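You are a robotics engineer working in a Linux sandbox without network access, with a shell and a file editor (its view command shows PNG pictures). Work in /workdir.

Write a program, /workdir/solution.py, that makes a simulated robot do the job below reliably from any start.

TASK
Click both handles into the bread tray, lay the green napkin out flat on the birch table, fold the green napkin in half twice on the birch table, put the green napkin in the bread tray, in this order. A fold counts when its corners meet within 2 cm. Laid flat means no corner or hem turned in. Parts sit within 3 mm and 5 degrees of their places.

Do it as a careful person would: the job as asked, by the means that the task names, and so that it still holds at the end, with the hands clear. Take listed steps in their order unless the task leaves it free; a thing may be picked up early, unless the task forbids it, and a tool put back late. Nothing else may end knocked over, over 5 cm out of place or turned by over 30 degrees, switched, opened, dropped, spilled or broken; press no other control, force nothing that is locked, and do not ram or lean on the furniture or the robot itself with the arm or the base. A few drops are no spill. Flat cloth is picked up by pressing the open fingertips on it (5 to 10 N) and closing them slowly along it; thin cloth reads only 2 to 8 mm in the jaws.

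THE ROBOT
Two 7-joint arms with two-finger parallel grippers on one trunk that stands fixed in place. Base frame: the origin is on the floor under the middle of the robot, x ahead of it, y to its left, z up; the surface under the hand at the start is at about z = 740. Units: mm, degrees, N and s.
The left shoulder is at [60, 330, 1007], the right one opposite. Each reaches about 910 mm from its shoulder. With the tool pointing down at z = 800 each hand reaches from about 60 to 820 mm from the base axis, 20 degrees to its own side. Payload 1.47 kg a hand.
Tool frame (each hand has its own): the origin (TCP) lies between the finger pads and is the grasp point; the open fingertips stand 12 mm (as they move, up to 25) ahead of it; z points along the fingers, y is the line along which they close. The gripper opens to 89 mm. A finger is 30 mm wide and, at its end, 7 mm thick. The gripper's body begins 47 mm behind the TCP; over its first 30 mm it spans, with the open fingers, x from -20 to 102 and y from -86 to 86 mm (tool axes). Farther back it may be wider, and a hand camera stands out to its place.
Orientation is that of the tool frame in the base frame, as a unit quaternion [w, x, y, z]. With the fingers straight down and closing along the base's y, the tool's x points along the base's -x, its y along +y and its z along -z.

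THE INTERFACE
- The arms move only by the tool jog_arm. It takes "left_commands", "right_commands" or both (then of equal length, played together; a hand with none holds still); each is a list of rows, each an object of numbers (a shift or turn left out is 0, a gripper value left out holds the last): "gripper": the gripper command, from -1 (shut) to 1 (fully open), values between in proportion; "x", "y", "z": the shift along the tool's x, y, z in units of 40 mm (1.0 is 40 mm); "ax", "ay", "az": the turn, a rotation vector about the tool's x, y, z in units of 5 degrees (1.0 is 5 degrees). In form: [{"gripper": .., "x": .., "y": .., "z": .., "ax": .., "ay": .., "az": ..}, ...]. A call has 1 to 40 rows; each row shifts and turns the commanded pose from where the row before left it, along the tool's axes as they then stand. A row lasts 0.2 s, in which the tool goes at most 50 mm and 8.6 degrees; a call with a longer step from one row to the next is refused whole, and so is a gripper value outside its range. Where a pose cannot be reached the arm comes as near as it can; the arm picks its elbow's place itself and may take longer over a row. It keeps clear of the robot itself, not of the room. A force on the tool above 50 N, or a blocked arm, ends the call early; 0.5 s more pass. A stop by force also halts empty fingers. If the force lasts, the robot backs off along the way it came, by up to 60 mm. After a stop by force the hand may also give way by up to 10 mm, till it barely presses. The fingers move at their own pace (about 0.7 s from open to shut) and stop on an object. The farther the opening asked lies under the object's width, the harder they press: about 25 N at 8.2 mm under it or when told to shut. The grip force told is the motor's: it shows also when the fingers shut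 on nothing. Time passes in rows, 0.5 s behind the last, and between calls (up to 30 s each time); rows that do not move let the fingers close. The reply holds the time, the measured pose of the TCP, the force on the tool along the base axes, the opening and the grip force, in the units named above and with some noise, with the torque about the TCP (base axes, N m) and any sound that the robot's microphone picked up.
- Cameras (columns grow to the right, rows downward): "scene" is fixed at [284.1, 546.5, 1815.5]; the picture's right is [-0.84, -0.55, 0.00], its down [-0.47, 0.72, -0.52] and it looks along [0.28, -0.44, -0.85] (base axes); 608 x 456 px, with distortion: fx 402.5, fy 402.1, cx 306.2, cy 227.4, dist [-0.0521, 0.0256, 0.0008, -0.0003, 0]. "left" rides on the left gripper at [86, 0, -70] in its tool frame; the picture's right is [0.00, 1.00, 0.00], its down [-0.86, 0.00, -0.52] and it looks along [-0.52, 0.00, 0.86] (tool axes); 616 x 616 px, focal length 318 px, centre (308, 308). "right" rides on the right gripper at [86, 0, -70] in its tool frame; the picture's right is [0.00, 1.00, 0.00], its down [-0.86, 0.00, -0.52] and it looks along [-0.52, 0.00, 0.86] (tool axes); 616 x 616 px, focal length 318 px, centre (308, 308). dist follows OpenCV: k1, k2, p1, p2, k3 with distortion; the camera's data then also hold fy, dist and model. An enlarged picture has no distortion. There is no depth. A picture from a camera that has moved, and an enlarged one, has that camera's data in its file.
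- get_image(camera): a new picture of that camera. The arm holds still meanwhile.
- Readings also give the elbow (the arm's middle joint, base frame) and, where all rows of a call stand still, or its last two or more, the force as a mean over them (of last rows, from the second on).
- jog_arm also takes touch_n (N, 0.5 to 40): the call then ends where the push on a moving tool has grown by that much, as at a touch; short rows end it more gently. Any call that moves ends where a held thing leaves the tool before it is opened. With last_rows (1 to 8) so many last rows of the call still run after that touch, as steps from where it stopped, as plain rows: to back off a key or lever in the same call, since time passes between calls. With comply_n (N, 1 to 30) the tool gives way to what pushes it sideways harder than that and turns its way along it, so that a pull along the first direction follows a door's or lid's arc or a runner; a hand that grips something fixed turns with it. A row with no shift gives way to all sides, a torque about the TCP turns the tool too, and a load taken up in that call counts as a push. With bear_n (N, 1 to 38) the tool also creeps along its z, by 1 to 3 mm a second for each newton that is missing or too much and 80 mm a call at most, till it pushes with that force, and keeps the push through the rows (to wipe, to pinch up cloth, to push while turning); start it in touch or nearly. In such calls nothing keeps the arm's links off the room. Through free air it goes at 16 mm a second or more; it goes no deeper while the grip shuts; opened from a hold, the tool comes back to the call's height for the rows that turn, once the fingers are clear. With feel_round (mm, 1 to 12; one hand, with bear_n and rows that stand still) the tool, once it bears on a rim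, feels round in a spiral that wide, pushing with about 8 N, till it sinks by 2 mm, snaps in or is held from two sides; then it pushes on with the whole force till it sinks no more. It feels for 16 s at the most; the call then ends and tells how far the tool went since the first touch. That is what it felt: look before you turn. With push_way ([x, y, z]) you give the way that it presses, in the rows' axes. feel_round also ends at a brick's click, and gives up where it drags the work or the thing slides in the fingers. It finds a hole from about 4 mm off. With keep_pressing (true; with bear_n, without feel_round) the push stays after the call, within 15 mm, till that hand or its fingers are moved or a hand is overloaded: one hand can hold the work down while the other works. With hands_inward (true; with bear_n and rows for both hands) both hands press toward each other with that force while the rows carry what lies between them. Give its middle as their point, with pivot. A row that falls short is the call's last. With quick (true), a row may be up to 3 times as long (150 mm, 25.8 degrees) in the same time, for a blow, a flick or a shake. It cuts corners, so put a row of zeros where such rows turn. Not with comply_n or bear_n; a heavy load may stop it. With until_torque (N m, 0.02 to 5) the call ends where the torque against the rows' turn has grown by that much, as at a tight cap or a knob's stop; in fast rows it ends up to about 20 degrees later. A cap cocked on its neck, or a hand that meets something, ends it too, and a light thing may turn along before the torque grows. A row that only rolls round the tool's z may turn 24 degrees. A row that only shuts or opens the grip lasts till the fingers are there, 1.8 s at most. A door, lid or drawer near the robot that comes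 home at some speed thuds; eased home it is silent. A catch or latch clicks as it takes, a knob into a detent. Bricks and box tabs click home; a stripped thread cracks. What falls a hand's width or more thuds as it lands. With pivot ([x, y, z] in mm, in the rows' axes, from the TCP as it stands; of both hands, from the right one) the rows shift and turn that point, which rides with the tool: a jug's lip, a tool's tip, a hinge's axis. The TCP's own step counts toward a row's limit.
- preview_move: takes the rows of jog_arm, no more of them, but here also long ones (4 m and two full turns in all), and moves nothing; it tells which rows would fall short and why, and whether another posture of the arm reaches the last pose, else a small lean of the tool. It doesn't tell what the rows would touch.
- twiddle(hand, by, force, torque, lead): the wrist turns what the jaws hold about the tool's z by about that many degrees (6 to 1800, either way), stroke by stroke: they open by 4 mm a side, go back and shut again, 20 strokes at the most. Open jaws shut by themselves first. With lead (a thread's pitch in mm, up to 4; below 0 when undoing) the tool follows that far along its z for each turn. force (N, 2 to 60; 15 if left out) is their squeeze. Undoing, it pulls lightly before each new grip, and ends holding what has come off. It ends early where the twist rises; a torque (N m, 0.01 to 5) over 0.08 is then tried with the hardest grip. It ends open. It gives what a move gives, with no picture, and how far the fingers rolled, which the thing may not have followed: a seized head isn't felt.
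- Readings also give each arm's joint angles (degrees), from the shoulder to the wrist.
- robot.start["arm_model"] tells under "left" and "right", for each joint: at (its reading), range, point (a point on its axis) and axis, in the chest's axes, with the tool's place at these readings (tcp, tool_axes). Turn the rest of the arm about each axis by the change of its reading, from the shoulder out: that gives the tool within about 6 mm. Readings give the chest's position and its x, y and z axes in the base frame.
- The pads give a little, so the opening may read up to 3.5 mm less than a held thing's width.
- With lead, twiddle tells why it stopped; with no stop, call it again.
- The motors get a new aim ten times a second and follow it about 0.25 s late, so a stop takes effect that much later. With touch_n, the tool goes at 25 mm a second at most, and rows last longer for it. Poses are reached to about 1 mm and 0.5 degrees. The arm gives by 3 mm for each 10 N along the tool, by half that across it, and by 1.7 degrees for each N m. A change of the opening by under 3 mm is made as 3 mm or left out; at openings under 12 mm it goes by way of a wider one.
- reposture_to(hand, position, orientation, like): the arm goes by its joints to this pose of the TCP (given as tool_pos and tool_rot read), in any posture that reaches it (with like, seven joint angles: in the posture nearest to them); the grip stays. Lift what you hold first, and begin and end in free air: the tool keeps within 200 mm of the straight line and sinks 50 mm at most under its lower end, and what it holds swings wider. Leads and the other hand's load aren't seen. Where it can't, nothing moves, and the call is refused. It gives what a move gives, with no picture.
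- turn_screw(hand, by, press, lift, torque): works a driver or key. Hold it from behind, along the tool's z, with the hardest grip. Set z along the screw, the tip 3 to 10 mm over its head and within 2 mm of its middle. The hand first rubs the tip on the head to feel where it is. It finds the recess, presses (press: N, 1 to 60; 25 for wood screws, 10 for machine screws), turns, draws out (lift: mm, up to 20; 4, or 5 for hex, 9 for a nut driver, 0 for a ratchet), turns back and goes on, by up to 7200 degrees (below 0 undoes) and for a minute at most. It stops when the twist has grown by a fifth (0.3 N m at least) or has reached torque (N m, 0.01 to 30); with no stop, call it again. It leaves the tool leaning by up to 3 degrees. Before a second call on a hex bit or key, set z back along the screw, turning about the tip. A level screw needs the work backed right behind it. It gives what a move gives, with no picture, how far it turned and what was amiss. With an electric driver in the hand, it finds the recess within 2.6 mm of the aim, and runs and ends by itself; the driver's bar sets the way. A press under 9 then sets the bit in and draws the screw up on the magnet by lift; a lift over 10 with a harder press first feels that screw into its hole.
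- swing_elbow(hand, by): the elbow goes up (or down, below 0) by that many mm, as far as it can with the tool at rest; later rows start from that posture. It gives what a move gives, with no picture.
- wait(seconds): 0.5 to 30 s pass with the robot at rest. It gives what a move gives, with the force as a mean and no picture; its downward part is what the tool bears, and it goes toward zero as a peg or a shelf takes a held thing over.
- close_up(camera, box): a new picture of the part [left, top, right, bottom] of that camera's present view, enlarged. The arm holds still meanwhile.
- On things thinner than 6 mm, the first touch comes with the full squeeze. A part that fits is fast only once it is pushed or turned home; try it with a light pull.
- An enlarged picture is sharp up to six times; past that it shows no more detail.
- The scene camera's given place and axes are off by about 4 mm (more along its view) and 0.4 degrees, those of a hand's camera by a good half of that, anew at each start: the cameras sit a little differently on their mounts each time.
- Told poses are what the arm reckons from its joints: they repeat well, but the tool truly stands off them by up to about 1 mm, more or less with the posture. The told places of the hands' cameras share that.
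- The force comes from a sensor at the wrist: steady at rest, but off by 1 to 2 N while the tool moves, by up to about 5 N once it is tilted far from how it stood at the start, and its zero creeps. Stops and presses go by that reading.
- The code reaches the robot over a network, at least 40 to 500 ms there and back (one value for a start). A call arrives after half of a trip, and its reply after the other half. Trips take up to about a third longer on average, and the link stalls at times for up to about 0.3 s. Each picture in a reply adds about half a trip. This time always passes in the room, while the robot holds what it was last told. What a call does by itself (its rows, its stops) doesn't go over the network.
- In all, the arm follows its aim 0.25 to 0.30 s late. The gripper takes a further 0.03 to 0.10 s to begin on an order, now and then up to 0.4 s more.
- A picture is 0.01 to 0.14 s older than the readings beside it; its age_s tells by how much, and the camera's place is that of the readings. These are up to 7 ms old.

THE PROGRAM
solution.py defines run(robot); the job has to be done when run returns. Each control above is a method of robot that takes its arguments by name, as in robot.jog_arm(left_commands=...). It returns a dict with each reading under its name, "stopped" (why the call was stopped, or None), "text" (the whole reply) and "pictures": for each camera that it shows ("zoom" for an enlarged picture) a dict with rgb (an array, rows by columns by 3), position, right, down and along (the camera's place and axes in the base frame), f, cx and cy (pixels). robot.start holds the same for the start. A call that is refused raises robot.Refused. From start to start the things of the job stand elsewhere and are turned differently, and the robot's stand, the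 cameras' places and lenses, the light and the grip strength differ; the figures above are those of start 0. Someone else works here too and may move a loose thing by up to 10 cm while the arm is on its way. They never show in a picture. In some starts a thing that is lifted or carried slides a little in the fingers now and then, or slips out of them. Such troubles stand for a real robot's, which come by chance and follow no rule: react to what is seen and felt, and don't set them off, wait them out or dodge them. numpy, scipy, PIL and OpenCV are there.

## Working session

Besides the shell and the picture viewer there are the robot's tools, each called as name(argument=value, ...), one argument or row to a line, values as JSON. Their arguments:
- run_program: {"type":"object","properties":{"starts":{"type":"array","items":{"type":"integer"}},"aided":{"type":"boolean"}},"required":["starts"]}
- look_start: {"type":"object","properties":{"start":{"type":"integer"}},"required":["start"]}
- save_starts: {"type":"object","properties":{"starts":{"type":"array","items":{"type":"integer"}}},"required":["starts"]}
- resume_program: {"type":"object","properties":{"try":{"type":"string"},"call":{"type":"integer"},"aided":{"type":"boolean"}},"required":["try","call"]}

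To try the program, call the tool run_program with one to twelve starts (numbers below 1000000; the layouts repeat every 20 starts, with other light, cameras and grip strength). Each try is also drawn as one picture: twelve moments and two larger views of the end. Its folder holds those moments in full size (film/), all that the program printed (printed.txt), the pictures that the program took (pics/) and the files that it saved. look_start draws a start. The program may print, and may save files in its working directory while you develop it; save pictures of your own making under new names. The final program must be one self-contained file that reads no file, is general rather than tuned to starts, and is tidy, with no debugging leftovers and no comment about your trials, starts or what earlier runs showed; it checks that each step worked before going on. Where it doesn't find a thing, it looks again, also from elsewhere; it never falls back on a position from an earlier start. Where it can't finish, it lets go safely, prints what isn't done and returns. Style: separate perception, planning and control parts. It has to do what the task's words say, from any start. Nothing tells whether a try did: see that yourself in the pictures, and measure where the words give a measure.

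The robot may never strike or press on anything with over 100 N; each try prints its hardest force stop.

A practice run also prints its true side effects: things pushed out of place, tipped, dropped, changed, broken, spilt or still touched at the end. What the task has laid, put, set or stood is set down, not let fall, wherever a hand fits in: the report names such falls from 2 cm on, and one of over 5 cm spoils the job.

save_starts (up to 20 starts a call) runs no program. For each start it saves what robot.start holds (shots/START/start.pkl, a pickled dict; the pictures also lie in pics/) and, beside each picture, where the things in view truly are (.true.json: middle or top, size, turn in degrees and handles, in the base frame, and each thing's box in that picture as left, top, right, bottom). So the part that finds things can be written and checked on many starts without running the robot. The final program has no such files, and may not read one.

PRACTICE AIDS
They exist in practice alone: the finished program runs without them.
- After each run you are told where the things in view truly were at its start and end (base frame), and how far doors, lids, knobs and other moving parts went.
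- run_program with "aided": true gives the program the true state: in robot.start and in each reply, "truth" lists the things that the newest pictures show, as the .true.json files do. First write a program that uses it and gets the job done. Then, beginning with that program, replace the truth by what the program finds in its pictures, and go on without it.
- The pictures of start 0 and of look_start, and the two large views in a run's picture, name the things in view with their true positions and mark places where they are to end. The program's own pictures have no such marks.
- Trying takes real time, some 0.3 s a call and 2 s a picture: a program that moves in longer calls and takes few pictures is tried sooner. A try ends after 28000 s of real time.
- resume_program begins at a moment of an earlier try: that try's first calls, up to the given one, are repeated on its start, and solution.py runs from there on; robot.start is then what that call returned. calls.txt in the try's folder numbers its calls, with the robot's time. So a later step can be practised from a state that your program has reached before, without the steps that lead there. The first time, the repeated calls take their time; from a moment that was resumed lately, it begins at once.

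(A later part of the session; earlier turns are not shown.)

```bash
cd /workdir; python3 dev/kv.py '074*/k_*.pkl' '075*/k_*.pkl'; grep -i "short\|reach\|stopped" runs/075_start35/log.txt | cut -c1-400; cat dev/mock2.py | head -70
```

```text
35/k_t0 true 26 est 36; 35/k_t1 true 26 est 25; 35/k_01t true 26 est 60; 35/k_02t true 26 est 60;     #12 t=471.9 jog_arm  | l [327.2, 188.6, 891.5, 97.7, -0.1, 9.3] F[0.7, 1.8, -0.5] M[-0.17, 0.05, 0.01] g37.6/0 stops so far: 1, the hardest at 72 N stopped in row 3 (right hand): the force on the tool passed its limit at 72 N (the readings are from after the stop) (hand on the other arm); the commanded pose is now the measured one T [[274,-105,741],[289,-90,746],[288,-111,741],[294,-116,748]]
    #13 t=473.1 jog_arm  | r [318.2, -3.8, 895.9, 272.6, 0.6, -5.8] F[-0.1, 1.0, 0.5] M[-0.05, 0.0, 0.0] g80.5/0 stops so far: 2, the hardest at 75 N stopped in row 3 (left hand): the force on the tool passed its limit at 75 N (the readings are from after the stop) (hand on the other arm); the commanded pose is now the measured one T [[274,-105,741],[289,-90,746],[288,-111,741],[294,-116,748]]
    #14 t=474.9 jog_arm  | r [328.4, -12.5, 875.8, 277.5, 2.0, -0.8] F[-0.2, -0.1, 0.2] M[0.0, 0.02, 0.0] g2.0/0 stops so far: 3, the hardest at 75 N stopped in row 6 (left hand): the force on the tool passed its limit at 55 N (the readings are from after the stop) (hand on the other arm); the commanded pose is now the measured one T [[274,-105,741],[289,-90,746],[288,-111,741],[294,-116,748]]
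import sys; sys.path.insert(0,'/workdir/dev'); from mock import *
import inspect
tri=[[290,-150],[540,80],[290,300]]; sq=[[285,-65],[637,-65],[637,287],[285,287]]; h1=[[285,-65],[637,-65],[637,112],[285,112]]; h2=[[285,-65],[462,-65],[462,112],[285,112]]
intray=[[290,-570],[467,-570],[467,-393],[290,-393]]
state=dict(shape=heap)
class M(Mock):
    def get_image(s,camera):
        st=[f.function for f in inspect.stack()]
        sh=wedge if 'take_tip' in st else tri if 'take_neighbour' in st else state['shape']
        s.shapes=[sh]; return Mock.get_image(s,camera)
def after(cls,name,*shapes):
    f=getattr(cls,name); it=iter(shapes)
    def g(*a,**k):
        r=f(*a,**k); state['shape']=next(it); return r
    setattr(cls,name,g)
N=S.NapkinJob
after(N,'shake_out',flat,flat,flat); after(N,'relay',sq,sq); after(N,'carry_edge',h1,h2,h1,h2); after(N,'lift',intray,intray)
S.finger_offset=lambda *a: 0.
S.cloth_left=lambda *a: False
verdicts=iter([False,True]); f=S.lies_in_tray; S.lies_in_tray=lambda *a: (print('in tray',f(*a)),next(verdicts))[1]
S.find_tray=lambda *a: S.Tray(np.array([379.,-484]),np.array([0,1.]))
def hrun(self): self.overview([450,-410])
S.HandleJob.run=hrun
os.makedirs('/workdir/tmp/mock',exist_ok=True); os.chdir('/workdir/tmp/mock'); S.run(M([heap],1))
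```

View /workdir/tmp/m.png

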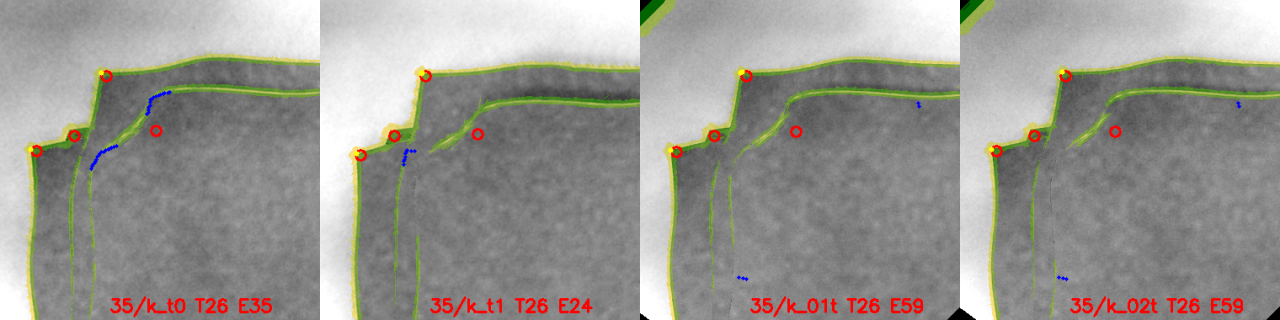

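```bash
cd /workdir; wc -l parts/*.py; cat parts/50_napkin.py
```

```text
  106 parts/00_head.py
  152 parts/10_see.py
  231 parts/11_see_parts.py
  126 parts/12_see_cloth.py
   94 parts/20_plan.py
  301 parts/21_plan_cloth.py
  117 parts/30_ctl.py
  109 parts/31_ctl_cloth.py
    4 parts/39_job.py
  261 parts/40_handles.py
  339 parts/50_napkin.py
 1840 total
MEETING = 20.           # how near the corners of a fold have to lie
LAST_BEGINNING = 1150.  # seconds after which the napkin is not spread out anew
TIME_LIMIT = 1900.
NAPKIN_VIEWS = [(520., 270.), (460., 60.), (650., 380.), (380., 400.), (680., 60.), (480., -150.), (450., -400.)]


class NapkinJob:
    """Spreads the napkin out, folds it and lays it in the tray."""

    def __init__(self, arms, tray):
        self.arms, self.tray = arms, tray
        self.hands = ClothHands(arms)
        self.last_seen = np.array(NAPKIN_VIEWS[0])

    def view(self, hand, xy, away, others=None, level=TABLE):
        """The cloth as one hand's camera sees it from over a place, or None."""
        self.arms.move({hand: viewing_pose(hand, xy, away), **(others or {})}, opening={hand: FULL_OPENING})
        mask = cloth_mask(self.arms.picture(hand))
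        if mask is None:
            return None
        picture = self.arms.close_up(hand, np.argwhere(mask)[:, ::-1])
        mask = cloth_mask(picture)
        return None if mask is None else Cloth(picture, mask, level + 1)

    def survey(self, away=540.):
        """The whole napkin, wherever it lies."""
        for xy in [self.last_seen, *NAPKIN_VIEWS]:
            for _ in range(3):
                hand, other = HANDS if xy[1] > -170 else HANDS[::-1]
                cloth = self.view(hand, xy, away, {other: PARK[other]})
                if cloth is None or cloth.area < 4000:
                    break
                if distance(cloth.middle, xy) < 60:
                    self.last_seen = cloth.middle
                    return cloth
                xy = cloth.middle
        raise Trouble("the napkin is nowhere to be seen")

    def flatten(self):
        """Work the napkin till it lies flat and square in its place; gives its outline."""
        ironed, area, idle = False, 0., 0
        for count in itertools.takewhile(lambda _: self.arms.time < TIME_LIMIT, range(40)):
            cloth = self.survey()
            quad = Quad(cloth)
            slack = min(8. + count / 3, 11.)
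            flawed = quad.flawed_corners(slack)
            if is_spread(quad, slack + 1) and not flawed:
                return quad
            if is_spread(quad, 22.) and flawed and not ironed:
                self.iron_corners(quad, flawed)
                ironed = True
                continue
            idle = 0 if cloth.area > area + .02 * NAPKIN ** 2 else idle + 1
            pair = is_spread(quad, 22.) and flipping_pair(quad, self.tray, idle % 3 == 2)
            if not pair and cloth.area > .55 * NAPKIN ** 2:
                pair = best_pair(cloth, self.tray, idle % 3 == 2)
            if pair:
                self.relay(pair)
            else:
                self.shake_out(cloth, count == 0)
            ironed, area = False, max(area, cloth.area) if pair else 0.
        raise Trouble("the napkin does not come to lie flat")

    def iron_corners(self, quad, corners):
        for row in ({"right": 0, "left": 3}, {"right": 1, "left": 2}):
            strokes = {hand: corner_stroke(hand, quad, k) for hand, k in row.items() if k in corners}
            if strokes:
                self.hands.iron(strokes)

    def relay(self, pair):
        """Lift the napkin by two neighbouring corners and lay it down anew."""
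        if not self.hands.pinch(pair.pinches):
            self.hands.let_go()
            return
        self.hang(pair.turn, NAPKIN - 2 * INSET)
        self.lay(stops_outward(NAPKIN - FLAP))
        self.hands.lay_flaps(direction(0))

    def spacing(self):
        return distance(self.arms.place("left")[:2], self.arms.place("right")[:2])

    def hang(self, turn, widest):
        """Hold the napkin up between the hands, and pull it taut."""
        arms = self.arms
        yaws = {hand: nearest_turn(90, np.clip(arms.pose(hand)[3] + turn, 1, 359), 180) for hand in HANDS}
        clear = {hand: leaned_to_reach(hand, arms.shifted(hand, z=70)) for hand in HANDS}
        spacing = np.clip(self.spacing(), 180, widest) - 6
        arms.move(by_hand([clear, abreast(WORK, 1145, spacing, yaws)]), step=40, rest=1)
        if arms.move(abreast(WORK, 1145, widest, yaws), step=5, touch_n=2.):
            arms.move(abreast(WORK, 1145, self.spacing() - 6, yaws))

    def lay(self, stops):
        """Lay the hanging napkin down, once it has stopped swinging at the first stop."""
        arms, spacing = self.arms, self.spacing()
        yaws = {hand: nearest_turn(90, arms.pose(hand)[3], 180) for hand in HANDS}
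        legs = [abreast((x, y), z, spacing, yaws, lean) for x, y, z, lean in stops]
        arms.move(legs[0], step=30, rest=3)
        arms.move(by_hand(legs[1:]), step=30)
        self.last_seen = WORK

    def shake_out(self, cloth, maybe_folded):
        """Get two neighbouring corners of the crumpled napkin into the hands, and spread it by them."""
        hands = self.hands
        pinch = reachable_pinch("left", outer_corners(cloth, maybe_folded), self.tray)
        if pinch is None or self.tray.depth(cloth.middle) > -40:
            self.fetch_back(cloth)
        elif not hands.pinch({"left": pinch}):
            hands.let_go(["left"])
        elif not self.trail() or not self.take_corner("right", trailing_corners, [430, 110], 480):
            self.set_down("left", np.array([430., 330.]))
        else:
            self.hang(0., 480.)
            self.lay(stops_inward(min(NAPKIN, NAPKIN ** 2 / (self.spacing() + 40)) - 10))
            hands.let_go(["left"])
            if self.take_corner("left", neighbouring_corners, WORK + [20, 40], 520):
                self.hang(0., NAPKIN)
                self.lay(stops_outward(NAPKIN - FLAP))
            hands.let_go()

    def fetch_back(self, cloth):
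        """Bring the napkin to the middle of the work place, from the tray or from afar."""
        hand, pinch = middle_pinch(cloth, self.tray)
        if not self.hands.pinch({hand: pinch}):
            self.hands.let_go([hand])
            return
        self.hands.rise([hand], 420)
        self.arms.move({hand: leaned_to_reach(hand, pose(WORK, 1180, pinch.yaw))}, step=36)
        self.set_down(hand, WORK + [0, 80])

    def set_down(self, hand, xy):
        yaw = self.arms.pose(hand)[3]
        self.arms.move({hand: [leaned_to_reach(hand, pose(xy, z, yaw)) for z in (920, 780)]})
        self.hands.let_go([hand])
        self.last_seen = xy

    def trail(self):
        """Let the napkin hang from the left hand, and draw its lowest corner out along the table."""
        arms = self.arms
        yaw = np.clip(arms.pose("left")[3], 90, 270)
        stops = ((60, 1250), (-125, 1250), (270, 1020), (370, 900), (400, 880))
        legs = [arms.shifted("left", z=80), *(pose([430, y], z, yaw) for y, z in stops)]
        legs = [leaned_to_reach("left", p) for p in legs]
        arms.move({"left": legs[:3]}, rest=3)
        arms.move({"left": legs[3:]}, step=30)
        return self.hands.holds(["left"])

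    def take_corner(self, hand, choose, xy, away):
        """Look at the napkin that the other hand holds, and pinch a chosen corner; tells whether it got one."""
        other = HANDS[hand == "left"]
        held = self.arms.place(other)[:2]
        for _ in range(3):
            cloth = self.hands.holds([other]) and self.view(hand, xy, away)
            pinch = cloth and reachable_pinch(hand, choose(cloth, held), self.tray, held)
            if not pinch:
                break
            if self.hands.pinch({hand: pinch}):
                return True
            self.hands.let_go([hand])
        self.arms.move({hand: PARK[hand]})
        return False

    def fold(self, quad, fold):
        """Make a fold; gives the new outline, or None if the napkin has to be spread out anew."""
        if not self.insist(self.carry_edge, quad, fold):
            return None
        quad = Quad(self.survey(200. + .8 * max(fold.size)))
        return quad if is_well_folded(quad, fold.size) else None

    def insist(self, step, quad, *arguments):
        """Try a step till it works, for as long as the napkin keeps its shape; gives its result, or None."""
        size, middle = quad.sides[:2], quad.middle
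        for _ in range(4):
            result = step(quad, *arguments)
            if result:
                return result
            quad = Quad(self.survey())
            if not quad.is_rectangle(size, 12.) or quad.bulge > BULGE or distance(quad.middle, middle) > 60:
                break
        return None

    def take_edge(self, quad, fold):
        """Pinch up one edge of the flat or folded napkin at its two corners; gives the pinches, or None."""
        hands, hems = self.hands, fold.hems(quad)
        tips = {hand: quad.corners[fold.starts[hand]] for hand in HANDS}
        pinches, free = {}, HANDS
        for _ in range(3):
            hands.hover({hand: fold.pinch(quad, hand, tips[hand], 10.) for hand in free}, 45)
            tips.update({hand: corner_near(self.arms.picture(hand), tips[hand], *hems[hand]) for hand in free})
            if any(tip is None for tip in tips.values()):
                hands.rise(free)
                break
            pinches.update({hand: fold.pinch(quad, hand, tips[hand], 7.) for hand in free})
            hands.pinch({hand: pinches[hand] for hand in free}, fold.layered)
            free = [hand for hand in free if not hands.holds([hand], hand in fold.layered)]
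            if not free:
                return pinches
            hands.lay_flaps(-hems["left"][1], free)
        if len(free) == 1:
            hands.lay_flaps(-hems["left"][1], [hand for hand in HANDS if hand not in free])
        return None

    def carry_edge(self, quad, fold):
        """Carry one edge over to the opposite one; tells whether it got there."""
        arms = self.arms
        pinches = self.take_edge(quad, fold)
        if pinches is None:
            return False
        starts = {hand: arms.pose(hand) for hand in HANDS}
        targets = {hand: quad.corners[fold.ends[hand]] for hand in HANDS}
        goals, hem, way = fold.goals(pinches, targets)

        def carry_to(*shares, step=28):
            arms.move({hand: [fold_pose(starts[hand], goals[hand], share) for share in shares] for hand in HANDS},
                      step=step, rest=1)

        carry_to(.1, .2)
        if not self.hands.holds() or any(cloth_left(arms.picture(hand), pinch.anchor, pinch.out, direction(pinch.yaw))
                                         for hand, pinch in pinches.items()):
            carry_to(.1, 0.)
            self.hands.lay_flaps(-way)
            return False
        carry_to(.47, .53, .86)
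        for hand, side in zip(HANDS, (1, -1)):
            seen = corner_near(arms.picture(hand), targets[hand], side * hem, -way)
            targets[hand] = targets[hand] if seen is None else seen
        goals, hem, way = fold.goals(pinches, targets)
        carry_to(.955, step=12)
        self.hands.lay_flaps(way, raised=14.)
        self.last_seen = (quad.middle + (targets["left"] + targets["right"]) / 2) / 2
        return True

    def spread(self, quad, level):
        """How far apart the four corners of the folded napkin lie."""
        view, points = open_corner_view(quad, level)
        self.arms.move({"right": view, "left": PARK["left"]}, opening=FULL_OPENING)
        picture = self.arms.close_up("right", self.arms.picture("right").pixels(points), 0)
        return corner_spread(picture, quad.corners[0], quad.hems(0), level)

    def fold_twice(self, quad):
        """Gives the outline of the folded napkin and the spread of its corners, or None and infinity."""
        for fold in FOLDS:
            quad = self.fold(quad, fold)
            if quad is None:
                return None, math.inf
        spread = self.spread(quad, TABLE + 2)
        if spread > MEETING - 2:
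            self.hands.iron({"right": open_corner_stroke(quad)})
            quad = Quad(self.survey(340.))
            spread = self.spread(quad, TABLE + 2)
        return (quad, spread) if is_well_folded(quad, QUARTER) else (None, math.inf)

    def take_end(self, hand, quad):
        """Pinch up all four layers at one end of the last fold; gives the place, or None."""
        pinch, k = spine_pinch(hand, quad), {"right": 1, "left": 2}[hand]
        self.hands.hover({hand: pinch}, 50)
        still_there = corner_near(self.arms.picture(hand), quad.corners[k], *quad.hems(k)) is not None
        if still_there and self.hands.pinch({hand: pinch}, [hand]):
            return pinch.anchor
        self.hands.let_go([hand])
        return None

    def lift(self, quad):
        """Hang the folded napkin up taut by both ends of its last fold; gives the hands' spacing, or None."""
        arms, along = self.arms, unit(quad.corners[2] - quad.corners[1])
        left = self.take_end("left", quad)
        if left is None:
            return None
        arms.move({"left": leaning_apart("left", left, TABLE + 16, arms.pose("left")[3], along)}, step=15, turn=6)
        right = self.take_end("right", quad)
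        if right is None:
            self.hands.withdraw(["left"])
            return None
        middle, spacing = (left + right) / 2, distance(left, right) - 4
        arms.move(curtain(middle, along, spacing, LIFTING), step=20, turn=6, rest=2)
        arms.move(curtain(middle, along, spacing + 26, LIFTING[-1:]), step=1.2, touch_n=2.5)
        if self.hands.holds():
            return distance(arms.fingertips("left"), arms.fingertips("right")) - 3
        arms.move(curtain(middle, along, spacing, [*LIFTING[1::-1], (0, 766)]), step=20)
        self.hands.withdraw()
        return None

    def put_away(self, quad):
        """Carry the folded napkin into the tray; gives the spread of its corners, if it lies well there."""
        arms, tray = self.arms, self.tray
        spacing = self.insist(self.lift, quad)
        if not spacing:
            return math.inf
        arms.move(curtain(tray.middle, tray_line(tray), spacing, OVER_TRAY), step=30, rest=3)
        arms.move(curtain(tray.middle, tray_line(tray), spacing, INTO_TRAY), step=16, rest=1)
        self.hands.withdraw()
        self.last_seen = tray.middle
        cloth = self.view("right", tray.middle, 380., {"left": PARK["left"]}, TRAY_FLOOR + 2)
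        quad = cloth and Quad(cloth)
        return self.spread(quad, TRAY_FLOOR + 2) if quad and lies_in_tray(quad, tray) else math.inf


def do_job(arms, open_steps):
    """Work through the steps, striking each off the list while it holds.

    A napkin whose corners do not meet is spread out anew, for as long as there is time."""
    handles = HandleJob(arms)
    handles.run()
    napkin, napkin_steps = NapkinJob(arms, handles.tray), open_steps[1:]
    while True:
        open_steps[:] = napkin_steps
        quad = napkin.flatten()
        open_steps.pop(0)
        quad, spread = napkin.fold_twice(quad)
        if quad and (spread <= MEETING or arms.time > LAST_BEGINNING):
            napkin.tray = handles.tray_now()
            spread_in_tray = napkin.put_away(quad)
            spread = max(spread, spread_in_tray)
            if spread_in_tray < math.inf:
                open_steps.pop()
        if spread <= MEETING:
            return
        if arms.time > LAST_BEGINNING and spread < math.inf:
            raise Trouble(f"the napkin's corners lie about {spread:.0f} mm apart")


def stand_clear(arms):
    """Set down whatever is still held, and take the hands away."""
    holding = [hand for hand in HANDS if .8 < arms.gap(hand) < 14]
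    if holding:
        arms.move({hand: pose(arms.pose(hand), TABLE + 32, arms.pose(hand)[3]) for hand in holding}, step=5, touch_n=3)
        arms.grip(holding, [30])
    arms.move({hand: [pose(arms.pose(hand), max(arms.pose(hand)[2], 900), arms.pose(hand)[3], arms.pose(hand)[4:]),
                      PARK[hand]] for hand in HANDS})


def run(robot):
    arms = Arms(robot)
    open_steps = ["click both handles into the tray", "lay the napkin out flat", "fold the napkin in half twice",
                  "put the napkin in the tray"]
    try:
        do_job(arms, open_steps)
    except (Trouble, robot.Refused) as trouble:
        print(f"Not done: {', '.join(open_steps)} ({trouble}).")
    stand_clear(arms)
```

```bash
cd /workdir; cat parts/21_plan_cloth.py; cat dev/mk.sh
```

```text
WORK = np.array([460., 110.])   # where the middle of the flat napkin belongs
FLAP = 30.                      # how much of an edge is gathered between the pads
LAYER = .78                     # thickness of the cloth under a fingertip
FINGER = 7.                     # thickness of a fingertip
INSET = 13.                     # from a side hem to the middle of the fingers
ROLL = 34.                      # how far the hands lean apart to carry the folded napkin
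BULGE = .045                    # the strongest crease within a napkin that lies flat


def finger_reach(opening):
    """How far the fingertips stand ahead of the TCP."""
    return float(np.interp(opening, [5, 20, 40, 60, 75, 89], [24.1, 24.7, 23.6, 20.6, 16.6, 11.8]))


@dataclass
class Pinch:
    """One fingertip stays on the cloth at the anchor while the other slides up to it."""
    anchor: np.ndarray
    out: np.ndarray         # from the anchor toward the sliding finger
    width: float
    near_yaw: float
    step: float = 0.        # how much lower the sliding fingertip stands, beside a stack of layers
    level: float = TABLE

    @property
    def yaw(self):
        return nearest_turn(heading(self.out) + 90, self.near_yaw, 180)

    def pose(self, opening, height=2.):
        tilt = math.degrees(self.step / (max(opening, 8.) + FINGER))
        p = pose(self.anchor, self.level + height, self.yaw, -tilt * self.out)
        axes = tool_axes(p)
        p[:3] += axes[:, 1] * np.sign(axes[:2, 1] @ self.out) * opening / 2 - axes[:, 2] * finger_reach(opening)
        return p

    def sliding_share(self, force, moment):
        """The part of a press that the sliding fingertip bears, from the load on the tool (N, N mm)."""
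        moment = moment - np.cross([0., 0., -finger_reach(self.width)], force)
        return .5 + left_of(moment) @ self.out / max(force[2], 4.) / (self.width + FINGER)

    def suits(self, hand, tray):
        """Whether the hand gets there, clear of the trunk and of the tray."""
        p = self.pose(self.width)
        return (wrist_distance(hand, p) < REACH + 14 and abs(p[3] - easy_yaw(hand, p)) < 160 and p[0] > 215
                and tray.local(p)[0] > TRAY_SIZE[0] / 2 + 55)


def edge_pinch(tip, hem, side, near_yaw, layers=1, margin=10., inset=INSET):
    """Turns up the cloth's edge beside a corner, from which a hem and a side lead away."""
    inward = left_of(hem) * np.sign(left_of(hem) @ side)
    return Pinch(tip + inset * hem + FLAP * inward, -inward, FLAP + margin, near_yaw, layers * LAYER)


def tip_pinch(tip, inward, near_yaw, layers=1):
    """Gathers a corner along a line that leads inward from it."""
    return Pinch(tip + 36 * inward, -inward, 44., near_yaw, layers * LAYER)


def middle_pinch(cloth, tray):
    """A hand, and its pinch amid the cloth, as far from the tray's walls as can be."""
    places = (cloth.outline[::8, None] + np.linspace(.1, 1, 10)[:, None] * (cloth.middle - cloth.outline[::8, None]))
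    place = max(places.reshape(-1, 2), key=lambda xy: min(abs(tray.depth(xy)), 90) + min(cloth.depth(xy), 30) * 2)
    hand = "left" if place[1] > 0 else "right"
    level = TRAY_FLOOR if tray.depth(place) > 0 else TABLE
    return hand, Pinch(place - 28 * direction(0), direction(0), 56., 180., 0., level)


def flap_stroke(foot, way, yaw, raised):
    """Irons a flap flat, from behind the place where it was let go this much over the table."""
    return Pinch(foot - (38 - raised) * way, way, 70. + .7 * raised, yaw, -2.)


def corner_stroke(hand, quad, k):
    """Irons a corner outward, from behind whatever lies turned over on it."""
    inward = unit(sum(quad.hems(k)))
    depth = max(55., 2 * quad.gaps[k] + 30)
    return Pinch(quad.corners[k] + depth * inward, -inward, min(85., depth + 3), easy_yaw(hand, quad.corners[k]))


def abreast(middle, z, spacing, yaws, lean=0.):
    """Poses of both hands side by side, leaning forward as given and as their reach asks."""
    return {hand: leaned_to_reach(hand, pose((middle[0], middle[1] + side * spacing / 2), z, yaws[hand], (lean, 0.)))
            for hand, side in zip(HANDS, (1, -1))}


def hanging_level(drop):
    return TABLE + FINGERTIP + drop


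def stops_inward(drop):
    """The hands' stops (x, y, z, lean) that lay a cloth of this length down beyond them."""
    x, y, top = *WORK, hanging_level(drop) + 24
    return [(x + 230, y, top, 0), (x + 195, y, top - 45, 0), (x - 75, y, 800, 0), (x - 145, y, 771, 0)]


def stops_outward(drop):
    """The stops that lay it down before the hands, once the table's near edge has combed out its lower hem."""
    level, (x, y) = hanging_level(drop) - 55, WORK + [NAPKIN / 2 - FLAP, 0]
    return [(178, y, level + 80, -20), (178, y, level, -20), (300, y, level, -7), (370, y, level, 0),
            (x - 50, y, 800, 0), (x, y, 771, 0)]


def by_hand(legs):
    return {hand: [leg[hand] for leg in legs] for hand in HANDS}


@dataclass
class Pair:
    """Two corners at the ends of one hem, one for each hand."""
    pinches: dict
    turn: float             # brings the hem abreast of the robot
    flips: bool             # whether the napkin is turned over when it is laid down again

    def suits(self, tray):
        return all(pinch.suits(hand, tray) for hand, pinch in self.pinches.items())


def pair_on(first, second):
    """The pair on the hem that runs anticlockwise between two corners (tip, next hem, last hem)."""
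    along = second[0] - first[0]
    flips = along @ direction(65) < 0
    ends = [first, (second[0], second[2], second[1])]
    turn = nearest_turn(90 - heading(-along if flips else along), 0)
    pinches = {}
    for hand, yaw, (tip, hem, side) in zip(HANDS, (90 - turn, 270 - turn), ends if flips else ends[::-1]):
        if abs(yaw - easy_yaw(hand, tip)) > 152:
            yaw = nearest_turn(yaw, easy_yaw(hand, tip), 180)
        pinches[hand] = edge_pinch(tip, hem, side, yaw)
    return Pair(pinches, turn, flips)


def best_pair(cloth, tray, sideways):
    """The neighbouring corners that look most like bare ones (on request only those of a side hem), or None."""
    best, best_score = None, -np.inf
    for first, second in itertools.permutations(cloth.corners, 2):
        along, run = second.tip - first.tip, (second.index - first.index) % len(cloth.outline)
        if not (250 < np.linalg.norm(along) < NAPKIN + 15 and run < NAPKIN + 35
                and max(angle_between(first.ahead, along), angle_between(second.back, -along)) < 35):
            continue
        pair = pair_on(*[(corner.tip, corner.ahead, corner.back) for corner in (first, second)])
        bare = min(first.clean, second.clean) + .3 * max(first.clean, second.clean)
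        short = np.clip(NAPKIN - 4 - np.linalg.norm(along), 0, 30)
        score = bare - short / 45 - abs(pair.turn) / 900 + .4 * pair.flips
        if score > best_score and pair.suits(tray) and (abs(pair.turn) > 45 or not sideways):
            best, best_score = pair, score
    return best


def flipping_pair(quad, tray, sideways):
    """The pair on the near or the left hem of the spread napkin, or None."""
    pair = pair_on(*[(quad.corners[k], *quad.hems(k)) for k in ((2, 3) if sideways else (3, 0))])
    return pair if pair.suits(tray) else None


def outer_corners(cloth, maybe_folded):
    """The corners of a heap, the barest and farthest out first; of a folded napkin, the open one first."""
    quad = Quad(cloth)
    if maybe_folded and max(quad.waves) < 9:
        return sorted(cloth.corners, key=lambda corner: distance(corner.tip, quad.corners[0]))
    return sorted(cloth.corners, key=lambda corner: -corner.clean - distance(corner.tip, cloth.middle) / 500)


def trailing_corners(cloth, held):
    """The corners that trail to the right of the place where the cloth is held, the farthest first."""
    corners = [corner for corner in cloth.corners if corner.tip[1] < held[1] - 160]
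    return sorted(corners, key=lambda corner: -corner.clean - distance(corner.tip, held) / 60)


def neighbouring_corners(cloth, held):
    """The corners that may be one hem away from the place where the cloth is held."""
    corners = [corner for corner in cloth.corners if 240 < distance(corner.tip, held) < NAPKIN + 10]
    return sorted(corners, key=lambda corner: -corner.clean - corner.tip[0] / 150)


def corner_pinch(hand, corner, toward=None):
    """A pinch along the hem that leads toward a place, else along the straighter one."""
    hems = [(corner.ahead, corner.back), (corner.back, corner.ahead)]
    if toward is None and corner.run_back > corner.run_ahead:
        hems.reverse()
    if toward is not None and (corner.back - corner.ahead) @ (toward - corner.tip) > 0:
        hems.reverse()
    if corner.clean < .2:
        return tip_pinch(corner.tip, corner.inward, easy_yaw(hand, corner.tip))
    return edge_pinch(corner.tip, *hems[0], easy_yaw(hand, corner.tip))


def reachable_pinch(hand, corners, tray, toward=None):
    """A pinch at the first of these corners that the hand gets to, or None."""
    pinches = (corner_pinch(hand, corner, toward) for corner in corners)
    return next((pinch for pinch in pinches if pinch.suits(hand, tray)), None)


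@dataclass
class Fold:
    """How a fold is made; each dict holds a value for either hand."""
    starts: dict            # the corner that the hand takes
    ends: dict              # the corner on which it lays it
    insets: dict            # from the side hem to the middle of the fingers
    landings: dict          # how far beyond the fingers' goal the carried edge comes to lie
    lead: str               # the hand whose corner has to fit if the two hems differ in length
    overlap: float          # how far to its side that corner is laid beyond the lower one
    layers: int
    layered: tuple          # the hand whose corner consists of loose layers
    size: tuple             # depth and width of the result

    def hems(self, quad):
        """For each hand, the directions from its corner to the other hand's and to its goal."""
        return {hand: tuple(unit(quad.corners[k] - quad.corners[self.starts[hand]])
                            for k in (self.starts[other], self.ends[hand])) for hand, other in (HANDS, HANDS[::-1])}

    def pinch(self, quad, hand, tip, margin):
        hem, side = self.hems(quad)[hand]
        yaw = nearest_turn(heading(hem), easy_yaw(hand, tip))
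        return edge_pinch(tip, hem, side, yaw, self.layers, margin, self.insets[hand])

    def goals(self, pinches, targets):
        """The hands' poses that bring the carried edge onto the one between the targets, with its hem and way."""
        hem = unit(targets["right"] - targets["left"])
        way = -left_of(hem) * np.sign(left_of(hem) @ pinches["left"].out)
        spacing = distance(pinches["left"].anchor, pinches["right"].anchor) - 1
        inward = hem if self.lead == "left" else -hem
        first = targets[self.lead] + (self.insets[self.lead] - self.overlap) * inward
        return {hand: pose(first + (hand != self.lead) * spacing * inward - self.landings[hand] * way,
                           TABLE + FINGERTIP + 7, nearest_turn(heading(hem), pinches[hand].yaw, 180))
                for hand in HANDS}, hem, way


def each(left, right):
    return {"left": left, "right": right}


QUARTER = (NAPKIN / 2 + 2, NAPKIN / 2 + 2)
FOLDS = [Fold(each(2, 3), each(1, 0), each(13., 13.), each(28., 25.), "left", 4., 1, (), (NAPKIN + 2, QUARTER[1])),
         Fold(each(2, 1), each(3, 0), each(9., 20.), each(33., 36.), "right", 4., 2, ("right",), QUARTER)]


def fold_pose(start, end, share):
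    """The hand's pose at a share of its way over a fold: up at 45 degrees, and down again."""
    rise = min(share, 1 - share) * distance(start[:2], end[:2]) + 8 * math.sin(math.pi * share)
    between = start + share * (end - start)
    return pose(between, end[2] + rise, between[3])


def open_corner_view(quad, level):
    """The right hand's pose for a look at the layers' edges, and the points that the look takes in."""
    tip, (a, b) = quad.corners[0], quad.hems(0)
    points = [[*(tip + u * a + v * b), level] for u in (-12, 60) for v in (-12, 60)]
    return pose(tip + 18 * (a + b), level + 92, 180 + heading(a + b)), points


def open_corner_stroke(quad):
    """Irons the top layer out over the open corner, in the direction of the last fold."""
    side, hem = quad.hems(0)
    return Pinch(quad.corners[0] + 72 * side + 18 * hem, -side, 80., 270., -1.)


def spine_pinch(hand, quad):
    """Gathers one end of the last fold, slanted so that the napkin hangs flat once the hands lean apart."""
    k = {"right": 1, "left": 2}[hand]
    spine, side = quad.hems(k) if hand == "right" else quad.hems(k)[::-1]
    inward = np.c_[side, spine] @ direction(ROLL)
    return tip_pinch(quad.corners[k], unit(inward), 180., 4)


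def leaning_apart(hand, xy, z, yaw, along):
    """The pose with its fingertips at a place, and its wrist away from the other hand on this line."""
    lean = -ROLL * along if hand == "left" else ROLL * along
    return backed_off(leaned_to_reach(hand, pose(xy, z, yaw, lean), FINGERTIP), FINGERTIP)


def curtain(middle, along, spacing, stops):
    """Both hands' poses with the folded napkin hanging between them, at stops (beyond the middle, z)."""
    return {hand: [leaning_apart(hand, middle + side * spacing / 2 * along - beyond * left_of(along), z,
                                 nearest_turn(heading(along), yaw, 180), along) for beyond, z in stops]
            for hand, side, yaw in zip(HANDS, (1, -1), (90, 270))}


LIFTING = [(-5, 790), (-40, 860), (-60, 985)]
OVER_TRAY = [(-140, 985)]
INTO_TRAY = [(-140, 902), (-72, 880), (-26, 842), (-4, 802), (8, 780), (76, 776)]      # the near rim combs the layers straight


def tray_line(tray):
    """The line of the hands over the tray: along it, unless that would bring the left arm behind the right one."""
    return direction(min(heading(tray.along), 84.))


def is_spread(quad, slack):
    """Whether the whole napkin lies open where both hands can work on it."""
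    skew = nearest_turn(heading(quad.corners[1] - quad.corners[0]), 0)
    return quad.is_rectangle((NAPKIN + 2, NAPKIN + 2), slack) and abs(skew) < 9 and distance(quad.middle, WORK + 5) < 34


def is_well_folded(quad, size):
    return quad.is_rectangle(size, 12.) and quad.gaps.max() < 16 and quad.bulge < BULGE


def lies_in_tray(quad, tray):
    return quad.is_rectangle(QUARTER, 18.) and quad.bulge < 1.5 * BULGE and tray.depth(quad.corners).min() > -5


#!/bin/bash
# mk.sh FILES... : parts + files + shims (+ $EXTRA)
cd /workdir; cat parts/[0-5]*.py "$@" dev/shim.py dev/shim2.py dev/shim3.py $EXTRA > solution.py; python3 -c "import ast;ast.parse(open('solution.py').read());import solution"; date
```

```bash
cd /workdir; cat parts/12_see_cloth.py
```

```text
class Quad:
    """The four straight sides that fit the cloth's outline best.

    Its corners run anticlockwise: near right, far right, far left, near left."""

    def __init__(self, cloth):
        box = cv2.boxPoints(cv2.minAreaRect(cloth.outline.astype(np.float32))).astype(float)
        box = np.array(sorted(box, key=lambda corner: heading(corner - box.mean(0))))
        lines, self.waves = [], []
        for a, b in zip(box, np.roll(box, -1, 0)):
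            along = unit(b - a)
            local = (cloth.outline - a) @ np.c_[along, left_of(along)] / distance(a, b)
            beside = (abs(local[:, 0] - .5) < .36) & ((cloth.outline - box.mean(0)) @ left_of(along) < 0)
            points = cloth.outline[beside] if beside.sum() > 10 else np.array([a, b])
            fit = cv2.fitLine(points.astype(np.float32), cv2.DIST_HUBER, 0, .01, .01).ravel().astype(float)
            lines.append((fit[2:], fit[:2]))
            self.waves.append(float(np.abs((points - fit[2:]) @ left_of(fit[:2])).max()))
        self.corners = np.array([crossing(*lines[k - 1], *lines[k]) for k in range(4)])
        self.sides = np.linalg.norm(np.roll(self.corners, -1, 0) - self.corners, axis=1)
        self.gaps = np.array([-cloth.depth(corner) for corner in self.corners])
        self.tips = np.array([cloth.tip_width(self.corners[k], unit(sum(self.hems(k)))) for k in range(4)])
        self.middle = self.corners.mean(0)
        self.creases = np.array([cloth.crease_near(self.corners[k], *self.hems(k), 55. + 2 * np.clip(gap, 0, 60))
                                 for k, gap in enumerate(self.gaps)])
        u, v = (share[..., None] for share in np.meshgrid(*[np.linspace(.14, .86, 130)] * 2))
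        a, b, c, d = self.corners
        inside = (1 - v) * (a + u * (b - a)) + v * (d + u * (c - d))
        self.bulge = float(np.percentile(cloth.picture.sample(cloth.creases, inside, cloth.level), 99))

    def hems(self, k):
        """Directions from a corner to the next one and to the one before."""
        return unit(self.corners[(k + 1) % 4] - self.corners[k]), unit(self.corners[k - 1] - self.corners[k])

    def flawed_corners(self, slack):
        """The corners that are turned in: too short, blunt or creased."""
        return [k for k in range(4) if self.gaps[k] > (slack if self.tips[k] < 16 else 5.5) or self.creases[k] > .03]

    def is_rectangle(self, size, slack):
        """Whether the outline is that of a rectangle of this depth and width."""
        misses = self.sides.reshape(2, 2) - size
        return abs(misses.mean(0)).max() < slack and max(abs(misses).max(), *self.waves) < slack + 5


def edge_offset(picture, mask, tip, along, inward, stretch, reach=22.):
    """How far inward of its expected line the cloth's edge runs beside a corner, or None."""
    across = np.arange(-reach, reach + 6, .5)
    xy = tip + np.arange(*stretch, 2.)[:, None, None] * along + across[:, None] * inward
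    inside = picture.sample(mask, xy, TABLE + 2) > .5
    usable = inside.any(1) & ~inside[:, 0]
    return float(np.median(across[inside.argmax(1)][usable])) if usable.mean() > .6 else None


def corner_near(picture, tip, along, inward):
    """The square corner of the cloth near an expected one, or None; along and inward are its hems."""
    mask = cloth_mask(picture)
    for _ in range(2):
        if mask is None:
            return None
        offsets = [edge_offset(picture, mask, tip, along, inward, (8, 38)),
                   edge_offset(picture, mask, tip, inward, along, (14, 44))]
        if None in offsets:
            return None
        tip = tip + offsets[0] * inward + offsets[1] * along
    return tip


def thin_edges(light, step):
    """Mask of the long, sharp lines in a patch of log brightness with this many mm to the pixel."""
    sharp = (light - ndimage.gaussian_filter(light, 1.2)).astype(np.float32)
    u, v = np.meshgrid(*[np.arange(-16, 17) * step] * 2)
    lines = []
    for x, y in map(direction, np.arange(0, 180, 7.5)):
        stroke = np.exp(-((u * x + v * y) / 1.8) ** 2 - ((v * x - u * y) / .12) ** 2)
        lines.append(abs(cv2.filter2D(sharp, -1, (stroke / stroke.sum()).astype(np.float32))))
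    strength = np.max(lines, 0)
    edges = strength > 2.6 * np.median(strength[len(light) // 2:, len(light) // 2:])
    labels, _ = ndimage.label(ndimage.binary_dilation(edges, iterations=2))
    lengths = [math.hypot(rows.stop - rows.start, columns.stop - columns.start) * step
               for rows, columns in ndimage.find_objects(labels)]
    return edges & (np.r_[0, lengths][labels] > 11)


def corner_spread(picture, tip, hems, level):
    """How far apart the corners of a stack of layers lie, seen from outside its open corner.

    Lower corners show where they jut out; the top one is the tip of the outermost wedge that no edge crosses."""
    mask, step = cloth_mask(picture), .2
    if mask is None:
        return math.inf
    local = np.dstack(np.meshgrid(*[np.arange(-14., 62., step)] * 2, indexing="ij"))
    xy = tip + local @ np.array(hems)
    on_cloth = picture.sample(mask, xy, level) > .5
    if on_cloth.mean() < .3:
        return math.inf
    lines = thin_edges(np.log(picture.sample(picture.rgb.mean(2), xy, level) + 4.), step)
    border = on_cloth & ~ndimage.binary_erosion(on_cloth, border_value=1)
    diagonals = np.array([direction(45), direction(135)])
    depth, aside = diagonals @ local[border | lines & ndimage.binary_erosion(on_cloth, iterations=5)].T
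    places = np.arange(-30., 30., .5)
    free = np.array([(depth - 1.5 * abs(aside - place)).max() for place in places])
    top = np.c_[free, places][free < free.min() + 2.] @ diagonals
    lower = [min(local[border], key=lambda point: point @ direction(angle)) for angle in (22, 45, 68)]
    return max(distance(a, b) for a in [*top, *lower] for b in lower)


def cloth_left(picture, place, out, along):
    """Whether cloth still lies on the table where an edge was taken up."""
    mask = cloth_mask(picture)
    a, b = np.meshgrid(np.arange(-8., 56., 2.), np.arange(-5., 29., 2.))
    xy = place + a[..., None] * along + b[..., None] * out
    return mask is not None and picture.sample(mask, xy, TABLE + 2).mean() > .1


def finger_offset(picture, tcp, axes):
    """How far to the tool's side the picture shows the fingers, against where they are."""
    offsets = np.arange(-70., 70.1, .25)
    shifts = []
    for ahead in (4., 7., 10.):
        uv = picture.pixels(tcp + np.c_[np.full_like(offsets, 15.), offsets, np.full_like(offsets, ahead)] @ axes.T)
        light = np.log(ndimage.map_coordinates(picture.brightness, uv[:, ::-1].T, order=1))
        steps = np.gradient(ndimage.gaussian_filter1d(light, 1.))
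        mirrored = np.correlate(steps, -steps[::-1], "same")
        shifts.append(offsets[np.argmax(mirrored * (abs(offsets) < 12))] / 2)
    return float(np.median(shifts))
```

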